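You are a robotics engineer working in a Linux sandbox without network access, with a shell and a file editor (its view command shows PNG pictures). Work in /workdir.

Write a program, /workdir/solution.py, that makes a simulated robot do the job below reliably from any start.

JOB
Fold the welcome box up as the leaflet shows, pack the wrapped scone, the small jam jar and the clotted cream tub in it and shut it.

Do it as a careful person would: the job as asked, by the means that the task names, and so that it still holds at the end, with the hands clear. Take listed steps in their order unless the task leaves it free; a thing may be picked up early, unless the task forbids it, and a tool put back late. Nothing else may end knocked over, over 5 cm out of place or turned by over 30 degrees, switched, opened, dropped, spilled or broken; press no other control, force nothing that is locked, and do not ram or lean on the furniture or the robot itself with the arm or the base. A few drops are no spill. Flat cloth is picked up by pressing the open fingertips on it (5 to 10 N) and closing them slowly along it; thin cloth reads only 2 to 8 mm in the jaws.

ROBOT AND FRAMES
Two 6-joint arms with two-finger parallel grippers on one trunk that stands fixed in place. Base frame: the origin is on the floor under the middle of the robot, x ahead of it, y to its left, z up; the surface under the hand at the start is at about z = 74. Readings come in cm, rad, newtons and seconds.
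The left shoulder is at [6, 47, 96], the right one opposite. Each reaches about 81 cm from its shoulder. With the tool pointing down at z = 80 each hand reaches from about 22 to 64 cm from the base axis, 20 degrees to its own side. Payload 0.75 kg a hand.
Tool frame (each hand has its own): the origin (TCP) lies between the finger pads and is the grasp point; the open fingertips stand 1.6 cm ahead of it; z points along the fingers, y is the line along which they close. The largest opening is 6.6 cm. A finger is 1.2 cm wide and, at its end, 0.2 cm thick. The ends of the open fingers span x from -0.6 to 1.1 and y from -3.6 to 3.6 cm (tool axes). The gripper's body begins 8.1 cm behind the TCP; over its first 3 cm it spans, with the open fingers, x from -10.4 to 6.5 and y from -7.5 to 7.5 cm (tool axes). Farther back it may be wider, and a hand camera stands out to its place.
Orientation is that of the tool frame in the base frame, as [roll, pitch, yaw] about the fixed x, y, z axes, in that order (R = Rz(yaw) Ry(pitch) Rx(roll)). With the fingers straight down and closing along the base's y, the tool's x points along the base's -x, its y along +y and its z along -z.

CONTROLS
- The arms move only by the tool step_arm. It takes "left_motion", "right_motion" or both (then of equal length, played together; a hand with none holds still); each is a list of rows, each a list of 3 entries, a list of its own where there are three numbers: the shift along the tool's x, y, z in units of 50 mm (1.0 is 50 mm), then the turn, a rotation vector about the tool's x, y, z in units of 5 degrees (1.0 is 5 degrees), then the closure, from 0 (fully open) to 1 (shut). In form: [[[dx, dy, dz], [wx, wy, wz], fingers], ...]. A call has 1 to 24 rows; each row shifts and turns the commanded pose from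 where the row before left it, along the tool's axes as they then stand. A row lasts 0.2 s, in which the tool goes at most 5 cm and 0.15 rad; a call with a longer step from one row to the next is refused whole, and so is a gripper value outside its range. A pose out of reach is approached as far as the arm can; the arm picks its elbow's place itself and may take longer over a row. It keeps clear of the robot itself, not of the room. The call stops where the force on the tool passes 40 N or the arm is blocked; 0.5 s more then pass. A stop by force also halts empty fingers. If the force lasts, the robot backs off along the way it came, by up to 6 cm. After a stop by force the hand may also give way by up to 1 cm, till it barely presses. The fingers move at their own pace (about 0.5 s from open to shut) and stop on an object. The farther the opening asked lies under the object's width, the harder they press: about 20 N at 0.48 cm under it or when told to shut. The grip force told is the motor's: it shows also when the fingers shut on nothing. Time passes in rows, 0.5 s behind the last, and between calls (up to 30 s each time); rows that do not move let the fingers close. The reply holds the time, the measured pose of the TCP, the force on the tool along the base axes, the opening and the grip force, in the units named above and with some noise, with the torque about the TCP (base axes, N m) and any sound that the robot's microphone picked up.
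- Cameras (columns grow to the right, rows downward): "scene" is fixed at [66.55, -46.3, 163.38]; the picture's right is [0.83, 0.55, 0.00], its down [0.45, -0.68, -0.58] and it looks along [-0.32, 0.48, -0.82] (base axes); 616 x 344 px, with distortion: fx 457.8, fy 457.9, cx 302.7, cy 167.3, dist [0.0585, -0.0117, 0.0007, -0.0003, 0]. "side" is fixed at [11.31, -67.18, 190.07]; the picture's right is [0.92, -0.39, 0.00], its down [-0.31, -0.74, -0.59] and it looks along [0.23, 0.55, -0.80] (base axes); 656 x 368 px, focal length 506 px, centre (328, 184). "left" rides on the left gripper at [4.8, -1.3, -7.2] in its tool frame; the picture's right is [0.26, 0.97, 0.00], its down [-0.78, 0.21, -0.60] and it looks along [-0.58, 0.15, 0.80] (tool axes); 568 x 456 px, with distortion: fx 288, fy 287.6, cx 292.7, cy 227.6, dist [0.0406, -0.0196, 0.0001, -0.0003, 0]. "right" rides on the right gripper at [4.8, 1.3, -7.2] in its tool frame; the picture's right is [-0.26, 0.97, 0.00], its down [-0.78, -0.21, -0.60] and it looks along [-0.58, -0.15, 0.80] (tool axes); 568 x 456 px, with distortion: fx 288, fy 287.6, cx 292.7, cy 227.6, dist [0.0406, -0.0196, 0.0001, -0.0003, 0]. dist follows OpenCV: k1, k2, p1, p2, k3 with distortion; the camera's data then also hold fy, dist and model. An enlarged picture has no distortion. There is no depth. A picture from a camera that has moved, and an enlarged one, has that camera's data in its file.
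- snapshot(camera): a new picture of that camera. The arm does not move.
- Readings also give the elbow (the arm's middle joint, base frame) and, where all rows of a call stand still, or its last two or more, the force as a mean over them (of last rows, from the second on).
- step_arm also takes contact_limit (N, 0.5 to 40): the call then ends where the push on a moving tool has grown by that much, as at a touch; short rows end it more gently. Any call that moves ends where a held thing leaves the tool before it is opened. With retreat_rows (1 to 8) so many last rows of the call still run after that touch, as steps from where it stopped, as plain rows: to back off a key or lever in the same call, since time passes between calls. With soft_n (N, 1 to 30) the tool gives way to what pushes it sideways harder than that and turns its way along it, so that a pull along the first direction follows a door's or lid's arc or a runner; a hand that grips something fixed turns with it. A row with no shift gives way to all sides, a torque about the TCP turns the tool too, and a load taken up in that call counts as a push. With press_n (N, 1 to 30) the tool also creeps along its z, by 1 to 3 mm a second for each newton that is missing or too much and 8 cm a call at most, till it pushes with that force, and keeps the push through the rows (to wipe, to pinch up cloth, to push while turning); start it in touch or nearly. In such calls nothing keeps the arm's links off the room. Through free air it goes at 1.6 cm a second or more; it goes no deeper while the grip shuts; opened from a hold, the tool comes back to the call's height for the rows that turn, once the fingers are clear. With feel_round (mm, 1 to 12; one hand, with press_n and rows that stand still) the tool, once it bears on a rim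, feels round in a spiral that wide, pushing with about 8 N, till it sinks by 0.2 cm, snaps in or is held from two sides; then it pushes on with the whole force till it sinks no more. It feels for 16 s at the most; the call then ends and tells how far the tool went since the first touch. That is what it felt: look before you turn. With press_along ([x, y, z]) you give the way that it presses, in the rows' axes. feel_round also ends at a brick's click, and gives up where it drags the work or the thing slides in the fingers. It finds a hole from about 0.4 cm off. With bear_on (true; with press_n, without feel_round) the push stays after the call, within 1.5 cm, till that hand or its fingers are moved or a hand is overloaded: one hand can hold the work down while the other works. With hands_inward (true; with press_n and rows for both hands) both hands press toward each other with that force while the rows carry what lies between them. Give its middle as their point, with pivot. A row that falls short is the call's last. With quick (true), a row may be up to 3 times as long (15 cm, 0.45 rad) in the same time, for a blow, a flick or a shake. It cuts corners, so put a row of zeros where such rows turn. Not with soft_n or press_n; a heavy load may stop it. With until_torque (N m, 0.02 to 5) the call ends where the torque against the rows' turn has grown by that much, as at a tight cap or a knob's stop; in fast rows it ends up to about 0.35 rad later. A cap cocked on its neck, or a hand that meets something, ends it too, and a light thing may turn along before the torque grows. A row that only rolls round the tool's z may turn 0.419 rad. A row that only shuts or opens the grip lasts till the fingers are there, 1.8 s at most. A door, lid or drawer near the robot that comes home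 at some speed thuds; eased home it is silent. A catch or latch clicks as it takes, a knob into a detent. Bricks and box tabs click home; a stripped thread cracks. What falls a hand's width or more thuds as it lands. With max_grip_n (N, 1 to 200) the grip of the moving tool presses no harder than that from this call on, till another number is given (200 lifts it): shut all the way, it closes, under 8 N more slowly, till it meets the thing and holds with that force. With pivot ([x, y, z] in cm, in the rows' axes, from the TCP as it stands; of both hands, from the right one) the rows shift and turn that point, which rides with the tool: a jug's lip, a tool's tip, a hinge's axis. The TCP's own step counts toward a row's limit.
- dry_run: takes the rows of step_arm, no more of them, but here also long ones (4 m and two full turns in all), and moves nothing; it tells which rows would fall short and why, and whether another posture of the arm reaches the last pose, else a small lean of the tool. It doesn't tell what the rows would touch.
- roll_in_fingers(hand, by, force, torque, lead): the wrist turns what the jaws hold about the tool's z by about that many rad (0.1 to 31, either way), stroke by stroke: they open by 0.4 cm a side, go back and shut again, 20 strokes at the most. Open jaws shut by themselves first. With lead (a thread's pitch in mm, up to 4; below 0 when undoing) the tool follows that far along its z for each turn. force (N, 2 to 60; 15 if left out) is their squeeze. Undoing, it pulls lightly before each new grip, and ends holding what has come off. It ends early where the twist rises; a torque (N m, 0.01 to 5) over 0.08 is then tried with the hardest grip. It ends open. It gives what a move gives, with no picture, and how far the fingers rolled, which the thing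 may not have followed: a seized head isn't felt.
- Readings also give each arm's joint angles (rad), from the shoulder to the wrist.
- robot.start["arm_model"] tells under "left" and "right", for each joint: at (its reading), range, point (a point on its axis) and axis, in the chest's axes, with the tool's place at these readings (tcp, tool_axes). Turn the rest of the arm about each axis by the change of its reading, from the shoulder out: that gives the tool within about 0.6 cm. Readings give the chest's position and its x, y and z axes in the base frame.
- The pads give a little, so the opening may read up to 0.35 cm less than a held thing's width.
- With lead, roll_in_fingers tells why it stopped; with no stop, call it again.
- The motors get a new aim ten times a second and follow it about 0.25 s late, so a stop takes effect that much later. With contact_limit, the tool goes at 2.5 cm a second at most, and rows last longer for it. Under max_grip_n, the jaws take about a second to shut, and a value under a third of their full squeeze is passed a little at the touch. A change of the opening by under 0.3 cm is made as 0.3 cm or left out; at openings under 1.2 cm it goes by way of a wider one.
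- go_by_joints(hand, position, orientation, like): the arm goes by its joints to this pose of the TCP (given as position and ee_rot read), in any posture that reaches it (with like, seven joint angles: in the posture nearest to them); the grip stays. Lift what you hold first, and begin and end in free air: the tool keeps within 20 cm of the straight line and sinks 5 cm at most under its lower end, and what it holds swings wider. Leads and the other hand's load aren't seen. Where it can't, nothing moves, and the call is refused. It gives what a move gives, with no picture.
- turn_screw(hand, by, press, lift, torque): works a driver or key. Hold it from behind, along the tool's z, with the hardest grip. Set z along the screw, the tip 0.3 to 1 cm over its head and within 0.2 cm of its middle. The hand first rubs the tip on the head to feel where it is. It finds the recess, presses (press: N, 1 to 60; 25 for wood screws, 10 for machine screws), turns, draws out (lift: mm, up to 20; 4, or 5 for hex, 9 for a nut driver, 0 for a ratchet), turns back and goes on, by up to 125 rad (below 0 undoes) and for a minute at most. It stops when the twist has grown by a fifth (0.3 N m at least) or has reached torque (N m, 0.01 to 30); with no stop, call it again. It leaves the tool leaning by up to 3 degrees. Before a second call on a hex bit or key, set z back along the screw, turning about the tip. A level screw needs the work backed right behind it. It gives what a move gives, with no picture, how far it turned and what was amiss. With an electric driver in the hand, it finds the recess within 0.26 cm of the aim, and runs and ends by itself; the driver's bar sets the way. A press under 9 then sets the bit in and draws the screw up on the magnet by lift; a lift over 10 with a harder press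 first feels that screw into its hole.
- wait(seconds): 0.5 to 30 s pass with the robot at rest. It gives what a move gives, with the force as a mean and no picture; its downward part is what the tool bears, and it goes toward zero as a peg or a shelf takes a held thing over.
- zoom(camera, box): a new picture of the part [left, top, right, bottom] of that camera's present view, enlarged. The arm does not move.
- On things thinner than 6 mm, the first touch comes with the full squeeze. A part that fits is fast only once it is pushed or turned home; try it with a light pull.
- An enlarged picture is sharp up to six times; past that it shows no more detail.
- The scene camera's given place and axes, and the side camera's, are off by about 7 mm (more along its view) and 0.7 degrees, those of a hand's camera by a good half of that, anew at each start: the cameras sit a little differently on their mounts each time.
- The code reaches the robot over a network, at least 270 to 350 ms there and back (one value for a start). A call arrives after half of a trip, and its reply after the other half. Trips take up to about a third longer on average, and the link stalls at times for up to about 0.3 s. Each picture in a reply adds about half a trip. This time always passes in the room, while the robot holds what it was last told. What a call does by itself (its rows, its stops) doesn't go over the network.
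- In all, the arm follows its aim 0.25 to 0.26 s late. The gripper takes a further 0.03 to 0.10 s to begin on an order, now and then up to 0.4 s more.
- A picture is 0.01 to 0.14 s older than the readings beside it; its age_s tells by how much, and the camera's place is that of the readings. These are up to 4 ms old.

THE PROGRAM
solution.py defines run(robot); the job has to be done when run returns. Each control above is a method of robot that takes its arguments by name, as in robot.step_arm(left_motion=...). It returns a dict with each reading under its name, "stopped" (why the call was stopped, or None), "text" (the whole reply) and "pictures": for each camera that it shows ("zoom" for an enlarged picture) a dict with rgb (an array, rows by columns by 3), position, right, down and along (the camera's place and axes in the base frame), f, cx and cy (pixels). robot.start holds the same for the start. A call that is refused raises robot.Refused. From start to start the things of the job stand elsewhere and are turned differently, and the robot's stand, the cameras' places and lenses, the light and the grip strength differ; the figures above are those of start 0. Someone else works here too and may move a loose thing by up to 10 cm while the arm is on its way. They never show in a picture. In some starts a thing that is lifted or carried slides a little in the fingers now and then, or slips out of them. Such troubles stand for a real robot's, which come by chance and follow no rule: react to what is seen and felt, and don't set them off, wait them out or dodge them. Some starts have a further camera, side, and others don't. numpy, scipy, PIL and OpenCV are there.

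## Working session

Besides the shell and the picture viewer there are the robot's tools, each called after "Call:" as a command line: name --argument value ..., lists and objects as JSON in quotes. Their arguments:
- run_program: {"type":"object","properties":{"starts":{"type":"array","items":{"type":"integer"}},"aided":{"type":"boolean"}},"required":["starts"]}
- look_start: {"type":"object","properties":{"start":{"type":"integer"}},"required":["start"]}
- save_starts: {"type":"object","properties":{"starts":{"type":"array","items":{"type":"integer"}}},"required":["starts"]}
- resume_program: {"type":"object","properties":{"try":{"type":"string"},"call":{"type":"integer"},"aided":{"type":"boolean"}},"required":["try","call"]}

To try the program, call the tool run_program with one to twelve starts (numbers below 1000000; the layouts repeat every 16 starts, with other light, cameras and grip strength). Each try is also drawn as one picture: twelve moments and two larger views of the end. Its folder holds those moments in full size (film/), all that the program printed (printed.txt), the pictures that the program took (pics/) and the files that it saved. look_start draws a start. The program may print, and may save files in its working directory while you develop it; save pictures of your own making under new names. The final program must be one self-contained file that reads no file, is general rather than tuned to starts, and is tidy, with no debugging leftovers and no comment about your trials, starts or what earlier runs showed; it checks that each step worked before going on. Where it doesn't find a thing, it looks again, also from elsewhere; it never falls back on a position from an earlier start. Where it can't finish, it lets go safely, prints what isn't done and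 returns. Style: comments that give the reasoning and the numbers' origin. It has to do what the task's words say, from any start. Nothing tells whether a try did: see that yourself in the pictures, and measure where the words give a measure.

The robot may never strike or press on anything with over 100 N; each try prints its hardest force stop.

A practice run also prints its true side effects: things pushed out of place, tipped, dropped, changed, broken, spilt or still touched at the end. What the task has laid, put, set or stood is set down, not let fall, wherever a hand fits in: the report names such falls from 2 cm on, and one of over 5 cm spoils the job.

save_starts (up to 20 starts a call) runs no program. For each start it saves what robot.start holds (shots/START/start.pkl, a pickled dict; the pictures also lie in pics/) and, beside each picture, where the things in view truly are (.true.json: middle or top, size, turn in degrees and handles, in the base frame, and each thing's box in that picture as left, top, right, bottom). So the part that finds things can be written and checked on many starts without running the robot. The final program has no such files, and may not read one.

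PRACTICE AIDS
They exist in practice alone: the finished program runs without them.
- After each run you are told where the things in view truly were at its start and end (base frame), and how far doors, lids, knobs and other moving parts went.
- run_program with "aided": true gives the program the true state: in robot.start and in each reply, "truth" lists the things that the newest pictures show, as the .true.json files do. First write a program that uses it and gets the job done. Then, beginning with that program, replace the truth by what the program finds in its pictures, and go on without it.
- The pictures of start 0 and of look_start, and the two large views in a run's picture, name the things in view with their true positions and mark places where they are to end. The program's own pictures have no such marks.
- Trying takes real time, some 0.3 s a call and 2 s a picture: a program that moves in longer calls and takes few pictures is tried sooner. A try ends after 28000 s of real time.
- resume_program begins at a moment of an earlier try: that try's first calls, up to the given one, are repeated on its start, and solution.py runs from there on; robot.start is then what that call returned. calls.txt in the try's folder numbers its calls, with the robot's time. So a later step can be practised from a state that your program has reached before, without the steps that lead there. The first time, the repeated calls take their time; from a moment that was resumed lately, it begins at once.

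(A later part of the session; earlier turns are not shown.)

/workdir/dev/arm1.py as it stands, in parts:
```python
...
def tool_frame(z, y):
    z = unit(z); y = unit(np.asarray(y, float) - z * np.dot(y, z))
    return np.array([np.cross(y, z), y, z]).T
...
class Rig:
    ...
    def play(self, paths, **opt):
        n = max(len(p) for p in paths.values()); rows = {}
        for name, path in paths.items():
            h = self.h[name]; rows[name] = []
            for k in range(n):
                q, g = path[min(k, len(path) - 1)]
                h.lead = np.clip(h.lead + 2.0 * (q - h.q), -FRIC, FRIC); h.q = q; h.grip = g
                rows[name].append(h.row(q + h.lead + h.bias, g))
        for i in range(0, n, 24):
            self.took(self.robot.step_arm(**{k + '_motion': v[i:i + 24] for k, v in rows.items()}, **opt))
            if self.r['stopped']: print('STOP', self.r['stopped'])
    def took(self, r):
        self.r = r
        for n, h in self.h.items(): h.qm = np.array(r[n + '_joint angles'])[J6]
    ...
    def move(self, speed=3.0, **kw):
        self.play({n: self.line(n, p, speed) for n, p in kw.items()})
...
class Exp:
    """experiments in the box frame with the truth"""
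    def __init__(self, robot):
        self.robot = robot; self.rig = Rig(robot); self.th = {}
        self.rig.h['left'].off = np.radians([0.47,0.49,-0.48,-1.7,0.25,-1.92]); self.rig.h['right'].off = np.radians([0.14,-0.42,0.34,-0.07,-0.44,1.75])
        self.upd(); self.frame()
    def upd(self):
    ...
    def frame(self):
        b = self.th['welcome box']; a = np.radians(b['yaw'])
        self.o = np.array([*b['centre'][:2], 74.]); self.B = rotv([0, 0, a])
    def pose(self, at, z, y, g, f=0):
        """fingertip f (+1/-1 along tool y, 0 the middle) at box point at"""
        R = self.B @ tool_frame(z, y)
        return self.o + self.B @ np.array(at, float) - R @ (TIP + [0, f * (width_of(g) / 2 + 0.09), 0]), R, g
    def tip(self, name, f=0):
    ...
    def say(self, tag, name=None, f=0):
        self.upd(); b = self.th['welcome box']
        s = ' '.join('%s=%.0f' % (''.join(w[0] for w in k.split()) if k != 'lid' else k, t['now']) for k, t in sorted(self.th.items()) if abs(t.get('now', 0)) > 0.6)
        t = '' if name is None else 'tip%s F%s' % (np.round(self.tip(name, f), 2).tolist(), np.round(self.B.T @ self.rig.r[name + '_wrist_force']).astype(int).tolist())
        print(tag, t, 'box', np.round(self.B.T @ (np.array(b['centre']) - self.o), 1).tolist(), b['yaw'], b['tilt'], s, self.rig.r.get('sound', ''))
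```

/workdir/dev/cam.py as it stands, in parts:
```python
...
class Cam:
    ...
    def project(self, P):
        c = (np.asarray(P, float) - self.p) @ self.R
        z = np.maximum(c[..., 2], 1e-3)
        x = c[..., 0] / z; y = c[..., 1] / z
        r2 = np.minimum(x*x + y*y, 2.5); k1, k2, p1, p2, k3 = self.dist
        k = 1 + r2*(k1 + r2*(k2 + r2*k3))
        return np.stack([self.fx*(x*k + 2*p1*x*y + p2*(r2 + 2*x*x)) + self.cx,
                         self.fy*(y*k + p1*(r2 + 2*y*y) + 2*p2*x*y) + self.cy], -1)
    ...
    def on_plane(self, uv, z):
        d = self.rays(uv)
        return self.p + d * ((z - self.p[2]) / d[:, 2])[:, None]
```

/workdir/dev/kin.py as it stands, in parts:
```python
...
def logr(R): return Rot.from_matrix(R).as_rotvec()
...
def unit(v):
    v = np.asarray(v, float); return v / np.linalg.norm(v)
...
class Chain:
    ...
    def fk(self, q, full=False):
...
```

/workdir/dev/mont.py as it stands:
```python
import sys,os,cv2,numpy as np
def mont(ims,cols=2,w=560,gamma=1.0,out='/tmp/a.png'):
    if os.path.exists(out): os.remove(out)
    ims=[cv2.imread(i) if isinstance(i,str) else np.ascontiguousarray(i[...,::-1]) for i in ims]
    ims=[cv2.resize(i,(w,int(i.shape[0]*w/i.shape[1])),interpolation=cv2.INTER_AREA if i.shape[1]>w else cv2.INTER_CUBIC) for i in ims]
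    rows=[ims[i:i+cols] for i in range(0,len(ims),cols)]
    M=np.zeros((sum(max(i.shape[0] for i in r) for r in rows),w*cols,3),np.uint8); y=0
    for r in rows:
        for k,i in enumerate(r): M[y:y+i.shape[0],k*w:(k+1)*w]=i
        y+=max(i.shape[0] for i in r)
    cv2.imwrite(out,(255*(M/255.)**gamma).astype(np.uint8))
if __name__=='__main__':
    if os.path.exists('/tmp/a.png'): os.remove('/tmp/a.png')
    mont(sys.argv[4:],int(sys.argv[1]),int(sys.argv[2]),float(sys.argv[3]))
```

Call:
run_program --starts '[13]' --aided true

```text
start 13: the program ran to its end; ended at 43 s after 18 calls; force stops 0; side effects: none; picture: runs/008_start13/film.png
truly, at the start (base frame, cm): welcome box middle [36.5, 9.6, 74.1], turned 8.0 degrees; wrapped scone middle [56.1, -11.2, 75.5], turned 140.0 degrees; welcome box inside top [36.5, 9.8, 74.3], turned 8.0 degrees; small jam jar middle [37.9, -16.4, 75.6], turned 19.0 degrees; clotted cream tub middle [36.8, -26.2, 75.3], turned -172.0 degrees; welcome box left side middle [25.3, 8.0, 74.1], turned to -0.0 degrees (shut 90.0, open 0.0); welcome box front wall middle [38.1, -1.1, 74.1], turned to -0.0 degrees (shut 90.0, open 0.0); welcome box back wall middle [34.9, 20.3, 74.1], turned to -0.0 degrees (shut 90.0, open 0.0); welcome box wall top middle [38.5, -4.0, 74.1], turned to -0.0 degrees (shut 90.0, open 0.0); welcome box left front ear middle [26.9, -2.7, 74.1], turned to -0.0 degrees (shut 90.0, open 0.0); welcome box right side middle [47.7, 11.3, 74.1], turned to -0.0 degrees (shut 90.0, open 0.0); welcome box left back ear middle [23.7, 18.6, 74.1], turned to 0.0 degrees (shut 90.0, open 0.0); welcome box inner wall middle [38.9, -7.0, 74.1], turned to -0.0 degrees (shut 90.0, open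 0.0); welcome box right front ear middle [49.2, 0.6, 74.1], turned to -0.0 degrees (shut 90.0, open 0.0); welcome box right back ear middle [46.1, 21.9, 74.1], turned to 0.0 degrees (shut 90.0, open 0.0); welcome box lid middle [33.4, 30.5, 74.1], turned to 0.0 degrees (shut 90.0, open 0.0)
truly, at the end (base frame, cm): welcome box middle [36.5, 9.6, 74.1], turned 8.0 degrees; wrapped scone middle [56.1, -11.2, 75.5], turned 140.0 degrees; welcome box inside top [36.5, 9.8, 74.3], turned 8.0 degrees; small jam jar middle [37.9, -16.4, 75.6], turned 19.0 degrees; clotted cream tub middle [36.8, -26.2, 75.3], turned -172.0 degrees; welcome box front wall middle [38.1, -1.1, 74.1], turned to -0.0 degrees (shut 90.0, open 0.0); welcome box wall top middle [38.5, -4.0, 74.1], turned to -0.0 degrees (shut 90.0, open 0.0); welcome box inner wall middle [38.9, -7.0, 74.1], turned to -0.0 degrees (shut 90.0, open 0.0); welcome box left side middle [25.3, 8.0, 74.1], turned to -0.0 degrees (shut 90.0, open 0.0); welcome box left front ear middle [26.9, -2.7, 74.1], turned to -0.0 degrees (shut 90.0, open 0.0); welcome box right front ear middle [49.2, 0.6, 74.1], turned to -0.0 degrees (shut 90.0, open 0.0); welcome box left back ear middle [23.7, 18.6, 74.1], turned to 0.0 degrees (shut 90.0, open 0.0); welcome box right side middle [47.7, 11.3, 74.1], turned to -0.0 degrees (shut 90.0, open 0.0); welcome box back wall middle [34.9, 20.3, 74.1], turned to -0.0 degrees (shut 90.0, open 0.0); welcome box left lid wing middle [23.2, 29.4, 74.1], turned to 0.0 degrees (shut 90.0, open 0.0); welcome box right back ear middle [46.1, 21.9, 74.1], turned to 0.0 degrees (shut 90.0, open 0.0)
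truly, parts that move: welcome box left side turns from 90 (shut) to 0 (open) degrees: -0 at the start, -0 to -0 on the way, -0 at the end; welcome box front wall turns from 90 (shut) to 0 (open) degrees: -0 at the start, -0 to -0 on the way, -0 at the end; welcome box back wall turns from 90 (shut) to 0 (open) degrees: -0 at the start, -0 to -0 on the way, -0 at the end; welcome box wall top turns from 90 (shut) to 0 (open) degrees: -0 at the start, -0 to -0 on the way, -0 at the end; welcome box left front ear turns from 90 (shut) to 0 (open) degrees: -0 at the start, -0 to -0 on the way, -0 at the end; welcome box right side turns from 90 (shut) to 0 (open) degrees: -0 at the start, -0 to -0 on the way, -0 at the end; welcome box left back ear turns from 90 (shut) to 0 (open) degrees: 0 at the start, 0 to 0 on the way, 0 at the end; welcome box inner wall turns from 90 (shut) to 0 (open) degrees: -0 at the start, -0 to -0 on the way, -0 at the end
[ 1.51  0.39  1.99 -0.89  1.08  0.71] [ 0.9   0.8   1.34  0.86  0.57 -1.45]
hold tip[0.37, -7.3, 8.31] F[0, 0, 3] box [0.0, 0.0, 0.1] 8.0 0  
down tip[-14.88, 3.93, 8.42] F[0, -3, 4] box [0.0, 0.0, 0.1] 8.0 0  
edge tip[-12.97, 4.21, 8.24] F[-1, -4, 2] box [0.0, 0.0, 0.1] 8.0 0  
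a5 tip[-12.8, 4.69, 8.84] F[-1, -3, -7] box [0.0, 0.0, 0.1] 8.0 0  
a12 tip[-12.59, 4.7, 9.42] F[0, -3, -7] box [0.0, 0.0, 0.1] 8.0 0  
a25 tip[-12.09, 4.88, 10.05] F[-1, 0, -7] box [0.0, 0.0, 0.1] 8.0 0  
a45 tip[-10.92, 4.86, 10.88] F[-2, 0, -7] box [0.0, 0.0, 0.1] 8.0 0  
a70 tip[-9.53, 4.95, 11.8] F[-1, 0, -6] box [0.0, 0.0, 0.1] 8.0 0  
  back  box [0.0, 0.0, 0.1] 8.0 0  
a90 tip[-8.38, 4.5, 12.05] F[0, 2, -5] box [0.0, 0.0, 0.1] 8.0 0  
  back  box [0.0, 0.0, 0.1] 8.0 0  
a110 tip[-6.95, 4.41, 11.87] F[-1, 1, -6] box [0.0, 0.0, 0.1] 8.0 0  
  back  box [0.0, 0.0, 0.1] 8.0 0  
a130 tip[-5.94, 4.46, 11.25] F[-1, 1, -6] box [0.0, 0.0, 0.1] 8.0 0  
  back  box [0.0, 0.0, 0.1] 8.0 0  
wait  box [0.0, 0.0, 0.1] 8.0 0
```

```bash
cd /workdir; head -5 runs/008_start13/calls.txt; python3 dev/mont.py 2 560 0.8 runs/008_start13/film/01* runs/008_start13/film/03*; python3 - <<'E'
s=open('/workdir/dev/arm1.py').read()
s=s.replace("""            if self.r['stopped']: print('STOP', self.r['stopped'])""","""            extra = {k: v for k, v in self.r.items() if k not in self.robot.start and 'mean force' not in k and 'allow a turn' not in k}
            if self.r['stopped'] or extra: print('NOTE', self.r['stopped'], extra)""")
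open('/workdir/dev/arm1.py','w').write(s)
E
cat dev/kin.py dev/cam.py dev/arm1.py > solution.py; cat >> solution.py <<'E'
def run(robot):
    E=Exp(robot); rig=E.rig; P=E.pose
    zr=[0.1,0.65,-0.75]; yr=[-1,0,0]
    zl=[0.7,0,-0.7]; yl=[0.7,0,0.7]
    rig.move(right=[P([1,-3,6],zr,yr,1)],left=[P([-15.3,4,8],zl,yl,0,-1)])
    E.say('hold','right'); E.say('down','left',-1)
    rig.move(1.0,right=[P([1,-3,-0.7],zr,yr,1)],left=[P([-15.3,4,-0.3],zl,yl,0,-1)])
    E.say('hold','right'); E.say('down','left',-1)
E
```

```text
1 3.9 s step_arm
2 5.0 s step_arm
3 5.3 s snapshot
4 7.3 s step_arm
5 7.6 s snapshot
```

View /tmp/a.png

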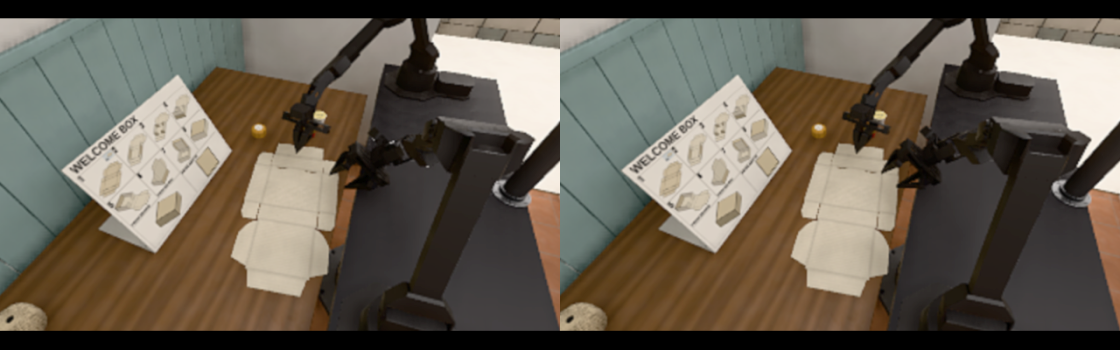

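Call:
run_program --starts '[13]' --aided true

```text
start 13: the program ran to its end; ended at 5 s after 2 calls; force stops 0; side effects: none; picture: runs/009_start13/film.png
truly, at the start (base frame, cm): welcome box middle [36.5, 9.6, 74.1], turned 8.0 degrees; wrapped scone middle [56.1, -11.2, 75.5], turned 140.0 degrees; welcome box inside top [36.5, 9.8, 74.3], turned 8.0 degrees; small jam jar middle [37.9, -16.4, 75.6], turned 19.0 degrees; clotted cream tub middle [36.8, -26.2, 75.3], turned -172.0 degrees; welcome box left side middle [25.3, 8.0, 74.1], turned to -0.0 degrees (shut 90.0, open 0.0); welcome box front wall middle [38.1, -1.1, 74.1], turned to -0.0 degrees (shut 90.0, open 0.0); welcome box back wall middle [34.9, 20.3, 74.1], turned to -0.0 degrees (shut 90.0, open 0.0); welcome box wall top middle [38.5, -4.0, 74.1], turned to -0.0 degrees (shut 90.0, open 0.0); welcome box left front ear middle [26.9, -2.7, 74.1], turned to -0.0 degrees (shut 90.0, open 0.0); welcome box right side middle [47.7, 11.3, 74.1], turned to -0.0 degrees (shut 90.0, open 0.0); welcome box left back ear middle [23.7, 18.6, 74.1], turned to 0.0 degrees (shut 90.0, open 0.0); welcome box inner wall middle [38.9, -7.0, 74.1], turned to -0.0 degrees (shut 90.0, open 0.0); welcome box right front ear middle [49.2, 0.6, 74.1], turned to -0.0 degrees (shut 90.0, open 0.0); welcome box right back ear middle [46.1, 21.9, 74.1], turned to 0.0 degrees (shut 90.0, open 0.0); welcome box lid middle [33.4, 30.5, 74.1], turned to 0.0 degrees (shut 90.0, open 0.0)
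truly, at the end (base frame, cm): welcome box middle [36.5, 9.6, 74.1], turned 8.0 degrees; wrapped scone middle [56.1, -11.2, 75.5], turned 140.0 degrees; welcome box inside top [36.5, 9.8, 74.3], turned 8.0 degrees; small jam jar middle [37.9, -16.4, 75.6], turned 19.0 degrees; clotted cream tub middle [36.8, -26.2, 75.3], turned -172.0 degrees; welcome box front wall middle [38.1, -1.1, 74.1], turned to -0.0 degrees (shut 90.0, open 0.0); welcome box wall top middle [38.5, -4.0, 74.1], turned to -0.0 degrees (shut 90.0, open 0.0); welcome box left side middle [25.3, 8.0, 74.1], turned to -0.0 degrees (shut 90.0, open 0.0); welcome box inner wall middle [38.9, -7.0, 74.1], turned to -0.0 degrees (shut 90.0, open 0.0); welcome box left back ear middle [23.7, 18.6, 74.1], turned to 0.0 degrees (shut 90.0, open 0.0); welcome box right front ear middle [49.2, 0.6, 74.1], turned to -0.0 degrees (shut 90.0, open 0.0); welcome box left front ear middle [26.9, -2.7, 74.1], turned to -0.0 degrees (shut 90.0, open 0.0); welcome box right side middle [47.7, 11.3, 74.1], turned to -0.0 degrees (shut 90.0, open 0.0); welcome box back wall middle [34.9, 20.3, 74.1], turned to -0.0 degrees (shut 90.0, open 0.0); welcome box left lid wing middle [23.2, 29.4, 74.1], turned to 0.0 degrees (shut 90.0, open 0.0); welcome box right back ear middle [46.1, 21.9, 74.1], turned to 0.0 degrees (shut 90.0, open 0.0)
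truly, parts that move: welcome box left side turns from 90 (shut) to 0 (open) degrees: -0 at the start, -0 to -0 on the way, -0 at the end; welcome box front wall turns from 90 (shut) to 0 (open) degrees: -0 at the start, -0 to -0 on the way, -0 at the end; welcome box back wall turns from 90 (shut) to 0 (open) degrees: -0 at the start, -0 to -0 on the way, -0 at the end; welcome box wall top turns from 90 (shut) to 0 (open) degrees: -0 at the start, -0 to -0 on the way, -0 at the end; welcome box left front ear turns from 90 (shut) to 0 (open) degrees: -0 at the start, -0 to -0 on the way, -0 at the end; welcome box right side turns from 90 (shut) to 0 (open) degrees: -0 at the start, -0 to -0 on the way, -0 at the end; welcome box left back ear turns from 90 (shut) to 0 (open) degrees: 0 at the start, 0 to 0 on the way, 0 at the end; welcome box inner wall turns from 90 (shut) to 0 (open) degrees: -0 at the start, -0 to -0 on the way, -0 at the end
NOTE None {'left hand out of reach, approached as far as the arm can': "row 16 (row 16: the arm would meet the robot's body; short by 0.6 cm and 0.035 rad)"}
hold tip[0.05, -7.56, 8.9] F[-8, -8, 3] box [0.0, 0.0, 0.1] 8.0 0  
down tip[-14.87, 3.87, 8.54] F[-1, -4, 4] box [0.0, 0.0, 0.1] 8.0 0  
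NOTE None {'left hand out of reach, approached as far as the arm can': "row 1 (row 1: the arm would meet the robot's body; short by 0.9 cm and 0.0 rad)"}
hold tip[0.36, -7.3, 8.31] F[1, 0, 3] box [0.0, 0.0, 0.1] 8.0 0  
down tip[-14.88, 3.93, 8.42] F[0, -3, 4] box [0.0, 0.0, 0.1] 8.0 0
```

```bash
cd /workdir; cat > dev/an_top.py <<'E'
import pickle,sys,numpy as np
exec(open('dev/kin.py').read()); exec(open('dev/cam.py').read())
sys.path.insert(0,'dev'); from mont import mont
def top(pic,z,S=2.2):
    c=Cam(pic); Y,X=np.meshgrid(np.arange(70,-60,-1/S),np.arange(100,-5,-1/S))
    uv=c.project(np.stack([X,Y,0*X+z],-1)).astype(np.float32); im=cv2.remap(c.rgb,uv[...,0],uv[...,1],cv2.INTER_LINEAR)
    im=(255*(im/255.)**0.7).astype(np.uint8)
    for x in range(0,100,10):
        for y in range(-50,70,10): im[int((100-x)*S),int((70-y)*S)]=(255,0,0) if y==0 or x==20 else (0,255,0); im[int((100-x)*S)-1,int((70-y)*S)]=(255,0,0) if y==0 or x==20 else (0,255,0)
    return im
if __name__=='__main__':
    ims=[top(pickle.load(open(f'shots/{s}/start.pkl','rb'))['pictures']['scene'],74) for s in range(16)]
    mont(ims,4,286)
    for s,cam,pts in ((0,'side',[(50,115),(185,100),(305,365)]),(9,'scene',[(28,75),(143,57),(277,272)]),(12,'scene',[(10,160),(150,100),(307,340)])):
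        c=Cam(pickle.load(open(f'shots/{s}/start.pkl','rb'))['pictures'][cam])
        for z in (81,83.3): print(s,z,np.round(c.on_plane(pts,z),1).tolist())
E
python3 dev/an_top.py
```

```text
0 81 [[-23.8, 63.0, 81.0], [14.8, 53.5, 81.0], [19.6, -35.0, 81.0]]
0 83.3 [[-23.1, 60.2, 83.3], [14.7, 51.0, 83.3], [19.4, -35.7, 83.3]]
9 81 [[-24.6, 66.6, 81.0], [8.0, 59.8, 81.0], [17.7, -22.2, 81.0]]
9 83.3 [[-23.6, 63.5, 83.3], [8.2, 56.9, 83.3], [17.6, -22.9, 83.3]]
12 81 [[-25.5, 63.6, 81.0], [17.0, 63.2, 81.0], [16.2, -26.3, 81.0]]
12 83.3 [[-25.0, 61.3, 83.3], [16.6, 60.8, 83.3], [15.8, -26.8, 83.3]]
```

View /tmp/a.png

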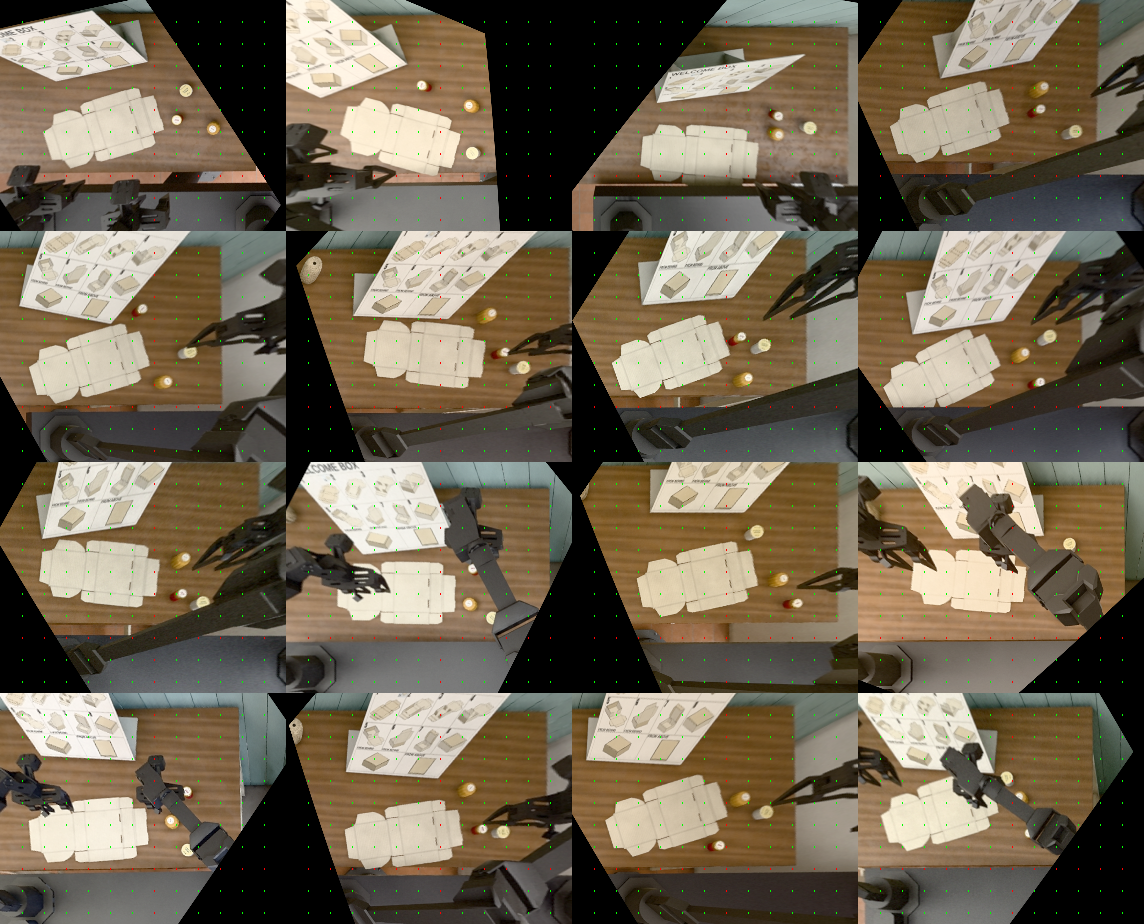

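```bash
cd /workdir
cat dev/kin.py dev/cam.py dev/arm1.py > solution.py; cat >> solution.py <<'E'
def run(robot):
    E=Exp(robot); rig=E.rig; P=E.pose
    zr=[0.3,0.65,-0.7]; yr=[-1,0,0]
    zl=[0.05,-0.25,-1]; yl=[1,0,0]
    G=0.25
    rig.move(right=[P([1,-5,6],zr,yr,1)],left=[P([-14.9,4,8],zl,yl,G,-1)])
    print(np.round(rig.h['left'].q,2),np.round(rig.h['right'].q,2))
    rig.move(1.0,right=[P([1,-5,-0.7],zr,yr,1)],left=[P([-14.9,4,2],zl,yl,G,-1)])
    zl=[0.13,-0.1,-1]
    rig.move(1.0,left=[P([-14.9,4,-0.2],zl,yl,G,-1)])
    E.say('hold','right'); E.say('down','left',-1)
    robot.snapshot(camera='left')
    rig.move(0.4,left=[P([-13.3,4,-0.2],zl,yl,G,-1)]); E.say('edge','left',-1)
    robot.snapshot(camera='left')
    def arc(a,r,g=0): return P([-8.65-r*np.cos(np.radians(a)),4,0.13+r*np.sin(np.radians(a))],zl,yl,g,-1)
    for a,r in ((5,4.6),(12,4.5),(25,4.3),(45,3.9)):
        rig.move(0.4,left=[arc(a,r,G if a<20 else 0)]); E.say('a%d'%a,'left',-1)
    for a in (70,90,110,130):
        rig.move(0.6,left=[arc(a,3.9)]); E.say('a%d'%a,'left',-1)
        rig.move(0.6,left=[arc(a/2,3.9),arc(30,4.5)]); E.say('  back')
    rig.took(robot.wait(seconds=10)); E.say('wait')
E
```

```text
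(no output)
```

Call:
run_program --starts '[13]' --aided true

```text
start 13: the program ran to its end; ended at 48 s after 19 calls; force stops 0; side effects: cream tea box is still touched; picture: runs/010_start13/film.png
truly, at the start (base frame, cm): welcome box middle [36.5, 9.6, 74.1], turned 8.0 degrees; wrapped scone middle [56.1, -11.2, 75.5], turned 140.0 degrees; welcome box inside top [36.5, 9.8, 74.3], turned 8.0 degrees; small jam jar middle [37.9, -16.4, 75.6], turned 19.0 degrees; clotted cream tub middle [36.8, -26.2, 75.3], turned -172.0 degrees; welcome box left side middle [25.3, 8.0, 74.1], turned to -0.0 degrees (shut 90.0, open 0.0); welcome box front wall middle [38.1, -1.1, 74.1], turned to -0.0 degrees (shut 90.0, open 0.0); welcome box back wall middle [34.9, 20.3, 74.1], turned to -0.0 degrees (shut 90.0, open 0.0); welcome box wall top middle [38.5, -4.0, 74.1], turned to -0.0 degrees (shut 90.0, open 0.0); welcome box left front ear middle [26.9, -2.7, 74.1], turned to -0.0 degrees (shut 90.0, open 0.0); welcome box right side middle [47.7, 11.3, 74.1], turned to -0.0 degrees (shut 90.0, open 0.0); welcome box left back ear middle [23.7, 18.6, 74.1], turned to 0.0 degrees (shut 90.0, open 0.0); welcome box inner wall middle [38.9, -7.0, 74.1], turned to -0.0 degrees (shut 90.0, open 0.0); welcome box right front ear middle [49.2, 0.6, 74.1], turned to -0.0 degrees (shut 90.0, open 0.0); welcome box right back ear middle [46.1, 21.9, 74.1], turned to 0.0 degrees (shut 90.0, open 0.0); welcome box lid middle [33.4, 30.5, 74.1], turned to 0.0 degrees (shut 90.0, open 0.0)
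truly, at the end (base frame, cm): welcome box middle [36.6, 10.1, 74.2], turned 7.0 degrees; wrapped scone middle [56.1, -11.2, 75.5], turned 140.0 degrees; welcome box inside top [36.6, 10.3, 74.3], turned 7.0 degrees; small jam jar middle [37.9, -16.4, 75.6], turned 19.0 degrees; clotted cream tub middle [36.8, -26.2, 75.3], turned -172.0 degrees; welcome box front wall middle [37.9, -0.6, 74.2], turned to 0.0 degrees (shut 90.0, open 0.0); welcome box wall top middle [38.3, -3.6, 74.2], turned to -0.0 degrees (shut 90.0, open 0.0); welcome box left side middle [25.4, 8.7, 74.2], turned to 0.0 degrees (shut 90.0, open 0.0); welcome box left back ear middle [24.0, 19.4, 74.2], turned to -0.0 degrees (shut 90.0, open 0.0); welcome box inner wall middle [38.7, -6.5, 74.2], turned to 0.0 degrees (shut 90.0, open 0.0); welcome box right front ear middle [49.1, 0.9, 74.2], turned to 0.0 degrees (shut 90.0, open 0.0); welcome box right side middle [47.8, 11.5, 74.2], turned to 0.0 degrees (shut 90.0, open 0.0); welcome box left front ear middle [26.7, -1.9, 74.2], turned to 0.1 degrees (shut 90.0, open 0.0); welcome box back wall middle [35.2, 20.9, 74.2], turned to -0.0 degrees (shut 90.0, open 0.0); welcome box left lid wing middle [23.8, 30.1, 74.2], turned to 0.0 degrees (shut 90.0, open 0.0); welcome box right back ear middle [46.5, 22.2, 74.2], turned to -0.0 degrees (shut 90.0, open 0.0)
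truly, parts that move: welcome box left side turns from 90 (shut) to 0 (open) degrees: -0 at the start, -0 to -0 on the way, 0 at the end; welcome box front wall turns from 90 (shut) to 0 (open) degrees: -0 at the start, -0 to -0 on the way, 0 at the end; welcome box back wall turns from 90 (shut) to 0 (open) degrees: -0 at the start, -0 to -0 on the way, -0 at the end; welcome box wall top turns from 90 (shut) to 0 (open) degrees: -0 at the start, -0 to -0 on the way, -0 at the end; welcome box left front ear turns from 90 (shut) to 0 (open) degrees: -0 at the start, -0 to 0.1 on the way, 0.1 at the end; welcome box right side turns from 90 (shut) to 0 (open) degrees: -0 at the start, -0 to -0 on the way, 0 at the end; welcome box left back ear turns from 90 (shut) to 0 (open) degrees: 0 at the start, 0 to 0 on the way, -0 at the end; welcome box inner wall turns from 90 (shut) to 0 (open) degrees: -0 at the start, -0 to -0 on the way, 0 at the end
[ 1.08  0.22  2.11  0.1   0.56 -0.36] [ 0.93  0.71  1.59  1.25  0.27 -1.83]
NOTE None {'left hand out of reach, approached as far as the arm can': "row 5 (row 5: the arm would meet the robot's body; short by 0.7 cm and 0.0 rad)"}
NOTE None {'left hand out of reach, approached as far as the arm can': "row 2 (row 2: the arm would meet the robot's body; short by 0.7 cm and 0.052 rad)"}
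hold tip[1.15, -5.12, 0.8] F[-6, -6, 7] box [0.0, 0.1, 0.2] 9.0 0  
down tip[-14.76, 4.16, 2.81] F[-2, 10, 2] box [0.0, 0.1, 0.2] 9.0 0  
edge tip[-13.3, 4.09, 2.82] F[-6, 9, 3] box [0.0, 0.1, 0.2] 9.0 0  
a5 tip[-13.15, 4.22, 3.33] F[-2, 1, -8] box [0.0, 0.1, 0.2] 9.0 0  
a12 tip[-12.88, 4.24, 3.88] F[-1, 1, -8] box [0.0, 0.1, 0.1] 9.0 0  
a25 tip[-12.34, 4.29, 4.9] F[-2, 2, -8] box [0.0, 0.1, 0.1] 9.0 0  
a45 tip[-11.24, 4.36, 5.74] F[-1, 1, -7] box [0.1, 0.1, 0.1] 9.0 0  
a70 tip[-9.79, 4.48, 6.53] F[-1, 3, -7] box [0.1, 0.1, 0.1] 9.0 0  
  back  box [0.1, 0.1, 0.1] 9.0 0  
a90 tip[-8.5, 4.38, 6.75] F[-3, 4, -3] box [0.1, 0.1, 0.1] 9.0 0  
  back  box [0.1, 0.1, 0.1] 9.0 0  
a110 tip[-7.28, 4.4, 6.35] F[-6, 9, 2] box [0.1, 0.1, 0.1] 9.0 0  
  back  box [0.1, 0.2, 0.1] 9.0 0  
a130 tip[-5.99, 4.31, 5.7] F[-6, 9, 1] box [0.1, 0.2, 0.1] 9.0 0  
  back  box [0.2, 0.5, 0.2] 7.0 0  
wait  box [0.2, 0.5, 0.2] 7.0 0
```

```bash
cd /workdir; cat dev/kin.py dev/cam.py dev/arm1.py > solution.py; cat >> solution.py <<'E'
import re,pickle
def run(robot):
    E=Exp(robot); rig=E.rig; P=E.pose; out=[]; rng=np.random.default_rng(0)
    def rows(h,poses):
        p0,R0=h.cmd; o=[]
        for p,R in poses:
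            o.append([list(R0.T@(p-p0)/5),list(logr(R0.T@R)/np.radians(5)),h.grip]); p0,R0=p,R
        return o
    h=rig.h['left']
    for k in range(40):
        yaw=rng.uniform(-2.6,1.0); R=tool_frame([rng.uniform(-.3,.8),rng.uniform(-.7,.2),-1],[-np.sin(yaw),np.cos(yaw),0])
        a=np.array([40,14,rng.uniform(74,80)]); b=a-[30,0,0]
        r=robot.dry_run(left_motion=rows(h,[(a,R),(b,R)])); out.append(('plat',R,a,b,r['text']))
    zr=[0.2,0.7,-0.7]; yr=[-1,0.3,0]
    rig.move(right=[P([0,-5,6],zr,yr,1)],left=[P([6,12,14],[0,-.3,-1],[0,1,0],0)])
    for k in range(40):
        yaw=rng.uniform(-2.6,1.0); R=tool_frame([rng.uniform(-.4,.5),rng.uniform(-.5,.3),-1],[-np.sin(yaw),np.cos(yaw),0])
        a=np.array([rng.uniform(30,44),26,rng.uniform(79,86)]); b=a-[0,30,0]
        r=robot.dry_run(left_motion=rows(h,[(a,R),(b,R)])); out.append(('arm',R,a,b,r['text'],rig.h['right'].qc,rig.h['right'].qm))
    pickle.dump(out,open('out.pkl','wb'))
    zl=[-0.13,-0.3,-1]; yl=[1,0,0]; G=0.25
    rig.move(left=[P([14.9,4,8],zl,yl,G,1)])
    print(np.round(rig.h['left'].q,2),np.round(rig.h['right'].q,2))
    rig.move(1.0,right=[P([0,-5,-0.5],zr,yr,1)],left=[P([14.9,4,-0.2],zl,yl,G,1)])
    E.say('hold','right'); E.say('down','left',1)
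    robot.snapshot(camera='left')
    rig.move(0.4,left=[P([13.3,4,-0.2],zl,yl,G,1)]); E.say('edge','left',1)
    robot.snapshot(camera='left')
    def arc(a,r,g=0): return P([8.65+r*np.cos(np.radians(a)),4,0.13+r*np.sin(np.radians(a))],zl,yl,g,1)
    for a,r in ((5,4.6),(12,4.5),(25,4.3),(45,3.9)):
        rig.move(0.4,left=[arc(a,r,G if a<20 else 0)]); E.say('a%d'%a,'left',1)
    for a in (70,90,110,130):
        rig.move(0.6,left=[arc(a,3.9)]); E.say('a%d'%a,'left',1)
        rig.move(0.6,left=[arc(a/2,3.9),arc(30,4.5)]); E.say('  back')
    rig.took(robot.wait(seconds=10)); E.say('wait')
E
```

```text
(no output)
```

Call:
run_program --starts '[13]' --aided true

```text
start 13: the program ran to its end; ended at 78 s after 99 calls; force stops 0; side effects: cream tea box is still touched; picture: runs/011_start13/film.png
truly, at the start (base frame, cm): welcome box middle [36.5, 9.6, 74.1], turned 8.0 degrees; wrapped scone middle [56.1, -11.2, 75.5], turned 140.0 degrees; welcome box inside top [36.5, 9.8, 74.3], turned 8.0 degrees; small jam jar middle [37.9, -16.4, 75.6], turned 19.0 degrees; clotted cream tub middle [36.8, -26.2, 75.3], turned -172.0 degrees; welcome box left side middle [25.3, 8.0, 74.1], turned to -0.0 degrees (shut 90.0, open 0.0); welcome box front wall middle [38.1, -1.1, 74.1], turned to -0.0 degrees (shut 90.0, open 0.0); welcome box back wall middle [34.9, 20.3, 74.1], turned to -0.0 degrees (shut 90.0, open 0.0); welcome box wall top middle [38.5, -4.0, 74.1], turned to -0.0 degrees (shut 90.0, open 0.0); welcome box left front ear middle [26.9, -2.7, 74.1], turned to -0.0 degrees (shut 90.0, open 0.0); welcome box right side middle [47.7, 11.3, 74.1], turned to -0.0 degrees (shut 90.0, open 0.0); welcome box left back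 ear middle [23.7, 18.6, 74.1], turned to 0.0 degrees (shut 90.0, open 0.0); welcome box inner wall middle [38.9, -7.0, 74.1], turned to -0.0 degrees (shut 90.0, open 0.0); welcome box right front ear middle [49.2, 0.6, 74.1], turned to -0.0 degrees (shut 90.0, open 0.0); welcome box right back ear middle [46.1, 21.9, 74.1], turned to 0.0 degrees (shut 90.0, open 0.0); welcome box lid middle [33.4, 30.5, 74.1], turned to 0.0 degrees (shut 90.0, open 0.0)
truly, at the end (base frame, cm): welcome box middle [35.9, 9.5, 74.1], turned 10.0 degrees; wrapped scone middle [56.1, -11.2, 75.5], turned 140.0 degrees; welcome box inside top [35.9, 9.7, 74.3], turned 10.0 degrees; small jam jar middle [37.9, -16.4, 75.6], turned 19.0 degrees; clotted cream tub middle [36.8, -26.2, 75.3], turned -172.0 degrees; welcome box right side middle [47.1, 11.6, 74.1], turned to 0.0 degrees (shut 90.0, open 0.0); welcome box front wall middle [37.9, -1.1, 74.2], turned to 0.0 degrees (shut 90.0, open 0.0); welcome box right back ear middle [45.1, 22.1, 74.2], turned to 0.0 degrees (shut 90.0, open 0.0); welcome box wall top middle [38.5, -4.1, 74.2], turned to -0.0 degrees (shut 90.0, open 0.0); welcome box inner wall middle [39.0, -7.0, 74.2], turned to -0.0 degrees (shut 90.0, open 0.0); welcome box right front ear middle [49.0, 1.0, 74.2], turned to 0.0 degrees (shut 90.0, open 0.0); welcome box back wall middle [34.0, 20.2, 74.1], turned to 0.0 degrees (shut 90.0, open 0.0); welcome box left side middle [24.8, 7.5, 74.2], turned to 0.0 degrees (shut 90.0, open 0.0); welcome box left front ear middle [26.8, -3.1, 74.2], turned to 0.0 degrees (shut 90.0, open 0.0); welcome box right lid wing middle [42.1, 32.5, 74.2], turned to 0.0 degrees (shut 90.0, open 0.0); welcome box left back ear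 middle [22.9, 18.0, 74.2], turned to 0.0 degrees (shut 90.0, open 0.0)
truly, parts that move: welcome box left side turns from 90 (shut) to 0 (open) degrees: -0 at the start, -0 to -0 on the way, 0 at the end; welcome box front wall turns from 90 (shut) to 0 (open) degrees: -0 at the start, -0 to -0 on the way, 0 at the end; welcome box back wall turns from 90 (shut) to 0 (open) degrees: -0 at the start, -0 to -0 on the way, 0 at the end; welcome box wall top turns from 90 (shut) to 0 (open) degrees: -0 at the start, -0 to -0 on the way, -0 at the end; welcome box left front ear turns from 90 (shut) to 0 (open) degrees: -0 at the start, -0 to -0 on the way, 0 at the end; welcome box right side turns from 90 (shut) to 0 (open) degrees: -0 at the start, -0 to -0 on the way, 0 at the end; welcome box left back ear turns from 90 (shut) to 0 (open) degrees: 0 at the start, 0 to 0 on the way, 0 at the end; welcome box inner wall turns from 90 (shut) to 0 (open) degrees: -0 at the start, -0 to -0 on the way, -0 at the end
[ 0.52  0.68  1.33  0.38  1.08 -1.05] [ 0.89  0.71  1.58  1.27  0.4  -1.66]
hold tip[0.6, -4.35, 0.85] F[-5, -5, 15] box [0.0, 0.0, 0.1] 8.0 0  
down tip[14.69, 4.02, 0.01] F[-7, 8, 11] box [0.0, 0.0, 0.1] 8.0 0  
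edge tip[13.86, 4.0, 0.07] F[9, -3, -3] box [-0.2, 0.0, 0.1] 9.0 0  
a5 tip[13.47, 4.34, 0.08] F[14, -8, -7] box [-0.5, -0.0, 0.1] 10.0 0  
a12 tip[12.73, 4.13, 0.31] F[11, -8, -6] box [-0.6, -0.0, 0.1] 10.0 0  
a25 tip[12.31, 4.07, 1.3] F[11, -10, -5] box [-0.6, -0.0, 0.1] 10.0 0  
a45 tip[11.16, 4.07, 2.31] F[11, -9, -5] box [-0.6, -0.0, 0.1] 10.0 0  
a70 tip[9.81, 3.97, 3.28] F[11, -8, -5] box [-0.6, -0.0, 0.1] 10.0 0  
  back  box [-0.6, -0.0, 0.1] 10.0 0  
a90 tip[8.52, 4.13, 3.63] F[10, -10, -5] box [-0.6, -0.0, 0.1] 10.0 0  
  back  box [-0.6, -0.0, 0.1] 10.0 0  
a110 tip[7.09, 4.04, 3.32] F[11, -8, -5] box [-0.6, -0.0, 0.1] 10.0 0  
  back  box [-0.6, -0.0, 0.1] 10.0 0  
a130 tip[5.94, 4.08, 2.68] F[8, -9, -5] box [-0.6, -0.0, 0.1] 10.0 0  
  back  box [-0.6, -0.0, 0.1] 10.0 0  
wait  box [-0.6, -0.0, 0.1] 10.0 0
```

```bash
cd /workdir; cat > dev/an_margin.py <<'E'
import pickle,sys,numpy as np,re,itertools
exec(open('dev/kin.py').read())
out=pickle.load(open('runs/011_start13/out.pkl','rb')); s=pickle.load(open('shots/13/start.pkl','rb'))
print(out[0][4]); print(out[45][4])
PARTS={'fing':((-2.5,3.1),(-5.9,5.9),(-7.5,-3.5)),'tip':((-.8,1.4),(-4.3,4.3),(-0.5,1.65)),'rail':((-2,2.15),(-7.5,7.5),(-10,-7.6)),'body':((-3.7,3.1),(-2.2,2.2),(-20,-8.5)),'d405':((-11.2,-6.9),(-2.2,2.2),(-14,-9.5)),'cam':((4.2,6.3),(-2.3,2.3),(-9,-7))}
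def pts(b,n=5): return np.array(list(itertools.product(*[np.linspace(lo,hi,n) for lo,hi in b])))
chR=Chain(s['arm_model']['right'],np.array([0,0,96.]))
from scipy.spatial import cKDTree
for o in out:
    m=re.search(r'row (\d): ([^;]*); short by ([\d.]+) cm and ([\d.]+)',o[4])
    if not m or m.group(1)!='2': print(o[0],'--',m and m.groups()); continue
    R,a,b=o[1:4]; p=b+unit(a-b)*float(m.group(3)); res={}
    if o[0]=='plat':
        for k,bx in PARTS.items():
            P=pts(bx)@R.T+p; dx=P[:,0]-16.5; dz=P[:,2]-83.3; d=np.hypot(np.maximum(dx,0),np.maximum(dz,0))+np.minimum(np.maximum(dx,dz),0); i=d.argmin(); res[k]=(d[i],dx[i],dz[i])
        k=min(res,key=lambda k:res[k][0]); print('P',k,np.round(res[k],1).tolist(),m.group(2)[-12:],end=' | ')
    else:
        pr,Rr=chR.fk(o[5])
        for k,bx in PARTS.items():
            for k2,bx2 in PARTS.items():
                if k2=='fing': bx2=(bx2[0],(-2.6,2.6),bx2[2])
                if k2=='tip': bx2=(bx2[0],(-1,1),bx2[2])
                res[k,k2]=cKDTree(pts(bx,7)@R.T+p).query(pts(bx2,7)@Rr.T+pr)[0].min()
        k=min(res,key=res.get); print('A',*k,round(res[k],1),m.group(2)[-12:],end=' | ')
E
python3 dev/an_margin.py
```

```text
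left hand would fall short: row 2 (row 2: the arm would meet the robot's body; short by 14.0 cm and 0.0 rad; no clear posture reaches the last pose from here)
left hand would fall short: row 2 (row 2: the arm would meet the other arm; short by 15.2 cm and 0.0 rad; no clear posture reaches the last pose from here)
P cam [0.8, 0.8, -3.4] robot's body | P cam [0.1, 0.1, -1.5] robot's body | P body [1.0, 1.0, -0.0] robot's body | P cam [0.3, 0.2, 0.2] robot's body | P cam [4.3, 4.3, -0.2] this posture | P fing [1.0, 1.0, -1.4] robot's body | P fing [0.6, 0.6, -0.5] robot's body | P cam [0.7, 0.7, -1.1] robot's body | P d405 [0.2, -0.2, 0.2] robot's body | P rail [0.6, 0.6, -3.1] robot's body | P cam [0.2, 0.2, 0.0] robot's body | P rail [0.8, 0.8, -1.2] robot's body | P d405 [-0.0, -0.0, -1.0] robot's body | P fing [0.5, 0.5, -5.1] robot's body | plat -- ('1', "the arm can't take that pose from this posture", '3.2', '0.122')
P fing [0.9, 0.9, -2.8] robot's body | plat -- ('1', "the arm can't take that pose from this posture", '0.7', '0.052')
P fing [0.7, 0.2, 0.7] robot's body | P rail [0.7, 0.7, -2.6] robot's body | P cam [0.4, 0.4, -3.7] robot's body | P cam [0.2, -2.5, 0.2] robot's body | P rail [-0.3, -0.6, -0.3] robot's body | P d405 [0.2, -2.5, 0.2] robot's body | P d405 [0.3, 0.3, -0.2] robot's body | P d405 [0.2, -0.2, 0.2] robot's body | P fing [0.1, 0.1, -0.0] robot's body | P fing [0.6, 0.6, 0.2] robot's body | P d405 [0.1, 0.1, -0.7] robot's body | P fing [0.4, 0.4, -1.9] robot's body | P fing [0.4, 0.4, -4.0] robot's body | P rail [0.3, 0.0, 0.3] robot's body | P rail [0.2, 0.2, -0.3] robot's body | P rail [1.0, 0.2, 1.0] robot's body | P cam [5.7, 5.7, -1.0] this posture | P cam [-0.4, -0.4, -1.2] robot's body | P cam [0.6, 0.6, -2.0] robot's body | plat -- ('1',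 "the arm can't take that pose from this posture", '3.3', '0.175')
plat -- ('1', "the arm can't take that pose from this posture", '4.8', '0.227')
P d405 [7.3, 6.9, 2.4] this posture | P fing [0.7, 0.7, -4.3] robot's body | A tip fing 0.2 he other arm | A rail d405 0.1 he shoulder) | A rail d405 0.1 he other arm | A body d405 0.2 he other arm | A fing body 0.1 he other arm | A d405 d405 0.1 he other arm | A tip fing 0.0 he other arm | A rail d405 2.5 he shoulder) | A d405 d405 0.0 he other arm | A tip fing 0.1 he other arm | A tip tip 0.1 he other arm | A body d405 0.2 he other arm | A tip fing 0.1 he other arm | A fing body 0.0 he other arm | A rail rail 0.2 he other arm | A rail d405 0.1 he other arm | A fing rail 0.1 he other arm | A d405 d405 0.1 he other arm | A tip tip 0.1 he shoulder) | A tip fing 0.1 he other arm | A fing fing 0.8 he other arm | A tip tip 0.1 he other arm | A tip rail 0.1 he other arm | A cam body 0.1 he other arm | A body d405 0.1 he other arm | A tip tip 0.1 he other arm | A tip tip 0.1 he other arm | A cam d405 0.1 he shoulder) | A tip tip 0.0 he other arm | A cam body 0.1 he shoulder) | A d405 d405 0.1 he other arm | A tip rail 0.0 he other arm | A d405 d405 0.1 he other arm | A d405 d405 0.1 he other arm | A fing fing 0.3 he other arm | A tip fing 0.1 he other arm | A rail d405 0.4 he other arm | A tip fing 0.0 he other arm | A cam rail 0.1 he shoulder) | A d405 rail 0.1 he other arm | 
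```

```bash
cd /workdir
python3 - <<'E'
s=open('/workdir/dev/arm1.py').read()
s=s.replace("""        self.rig.h['left'].off = np.radians([0.47,0.49,-0.48,-1.7,0.25,-1.92]); self.rig.h['right'].off = np.radians([0.14,-0.42,0.34,-0.07,-0.44,1.75])
""","""        self.rig.h['left'].off = np.radians([.58,.55,-.01,-1.97,-.62,-.9]); self.rig.h['right'].off = np.radians([-1.13,.52,-.6,1.6,1.73,-4.96])
""")
s=s.replace("""        b = self.th['welcome box']; a = np.radians(b['yaw'])
""","""        b = self.th['welcome box']; a = np.radians(b['yaw'])
        now = {t['name'].replace('welcome box ', ''): t for t in self.rig.r['truth']}; s = 0
        for k, loc in (('left side', -8.65), ('right side', 8.65), ('front wall', -8.17j), ('back wall', 8.17j)):
            if k in now: s += (complex(*now[k]['pivot'][:2]) - complex(*b['centre'][:2])) * np.conj(loc)
        if abs(s) > 200: a = (a + np.angle(s)) / 2
""")
open('/workdir/dev/arm1.py','w').write(s)
E
cat dev/kin.py dev/cam.py dev/arm1.py > solution.py; cat >> solution.py <<'E'
def run(robot):
    E=Exp(robot); rig=E.rig; P=E.pose
    zr=[0.35,0.65,-0.65]; yr=[-1,0.3,0]; V=-1
    rig.move(right=[P([1,V,6],zr,yr,1)])
    rig.move(1.0,right=[P([1,V,-0.9],zr,yr,1)]); E.say('hold','right')
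    for tilt in (10,25,42):
        t=np.radians(tilt); zl=[np.sin(t),0,-np.cos(t)]; yl=[1,0,0]; E.frame()
        rig.move(left=[P([-14.8,V,9],zl,yl,0,-1),P([-14.8,V,2],zl,yl,0,-1)])
        rig.move(0.7,left=[P([-14.8,V,-0.15],zl,yl,0,-1)]); E.say('down %d'%tilt,'left',-1)
        rig.move(0.4,left=[P([-13.3,V,-0.15],zl,yl,0,-1)]); E.say('edge','left',-1)
        robot.zoom(camera='left',box=[130,80,300,220])
        def arc(a,r,g=0): return P([-8.65-r*np.cos(np.radians(a)),V,0.13+r*np.sin(np.radians(a))],zl,yl,g,-1)
        for a,r in ((2,4.7),(6,4.7),(12,4.6),(25,4.4)):
            rig.move(0.3,left=[arc(a,r)]); E.say('a%d'%a,'left',-1)
        if E.th['left side']['now']>10:
            for a in (45,70,90,110,130):
                rig.move(0.6,left=[arc(a,3.9)]); E.say('a%d'%a,'left',-1)
                rig.move(0.6,left=[arc(a/2,3.9),arc(10,4.3)]); E.say('  back')
            break
        rig.move(left=[P([-14.8,V,9],zl,yl,0,-1)])
    rig.took(robot.wait(seconds=10)); E.say('wait')
E
```

```text
(no output)
```

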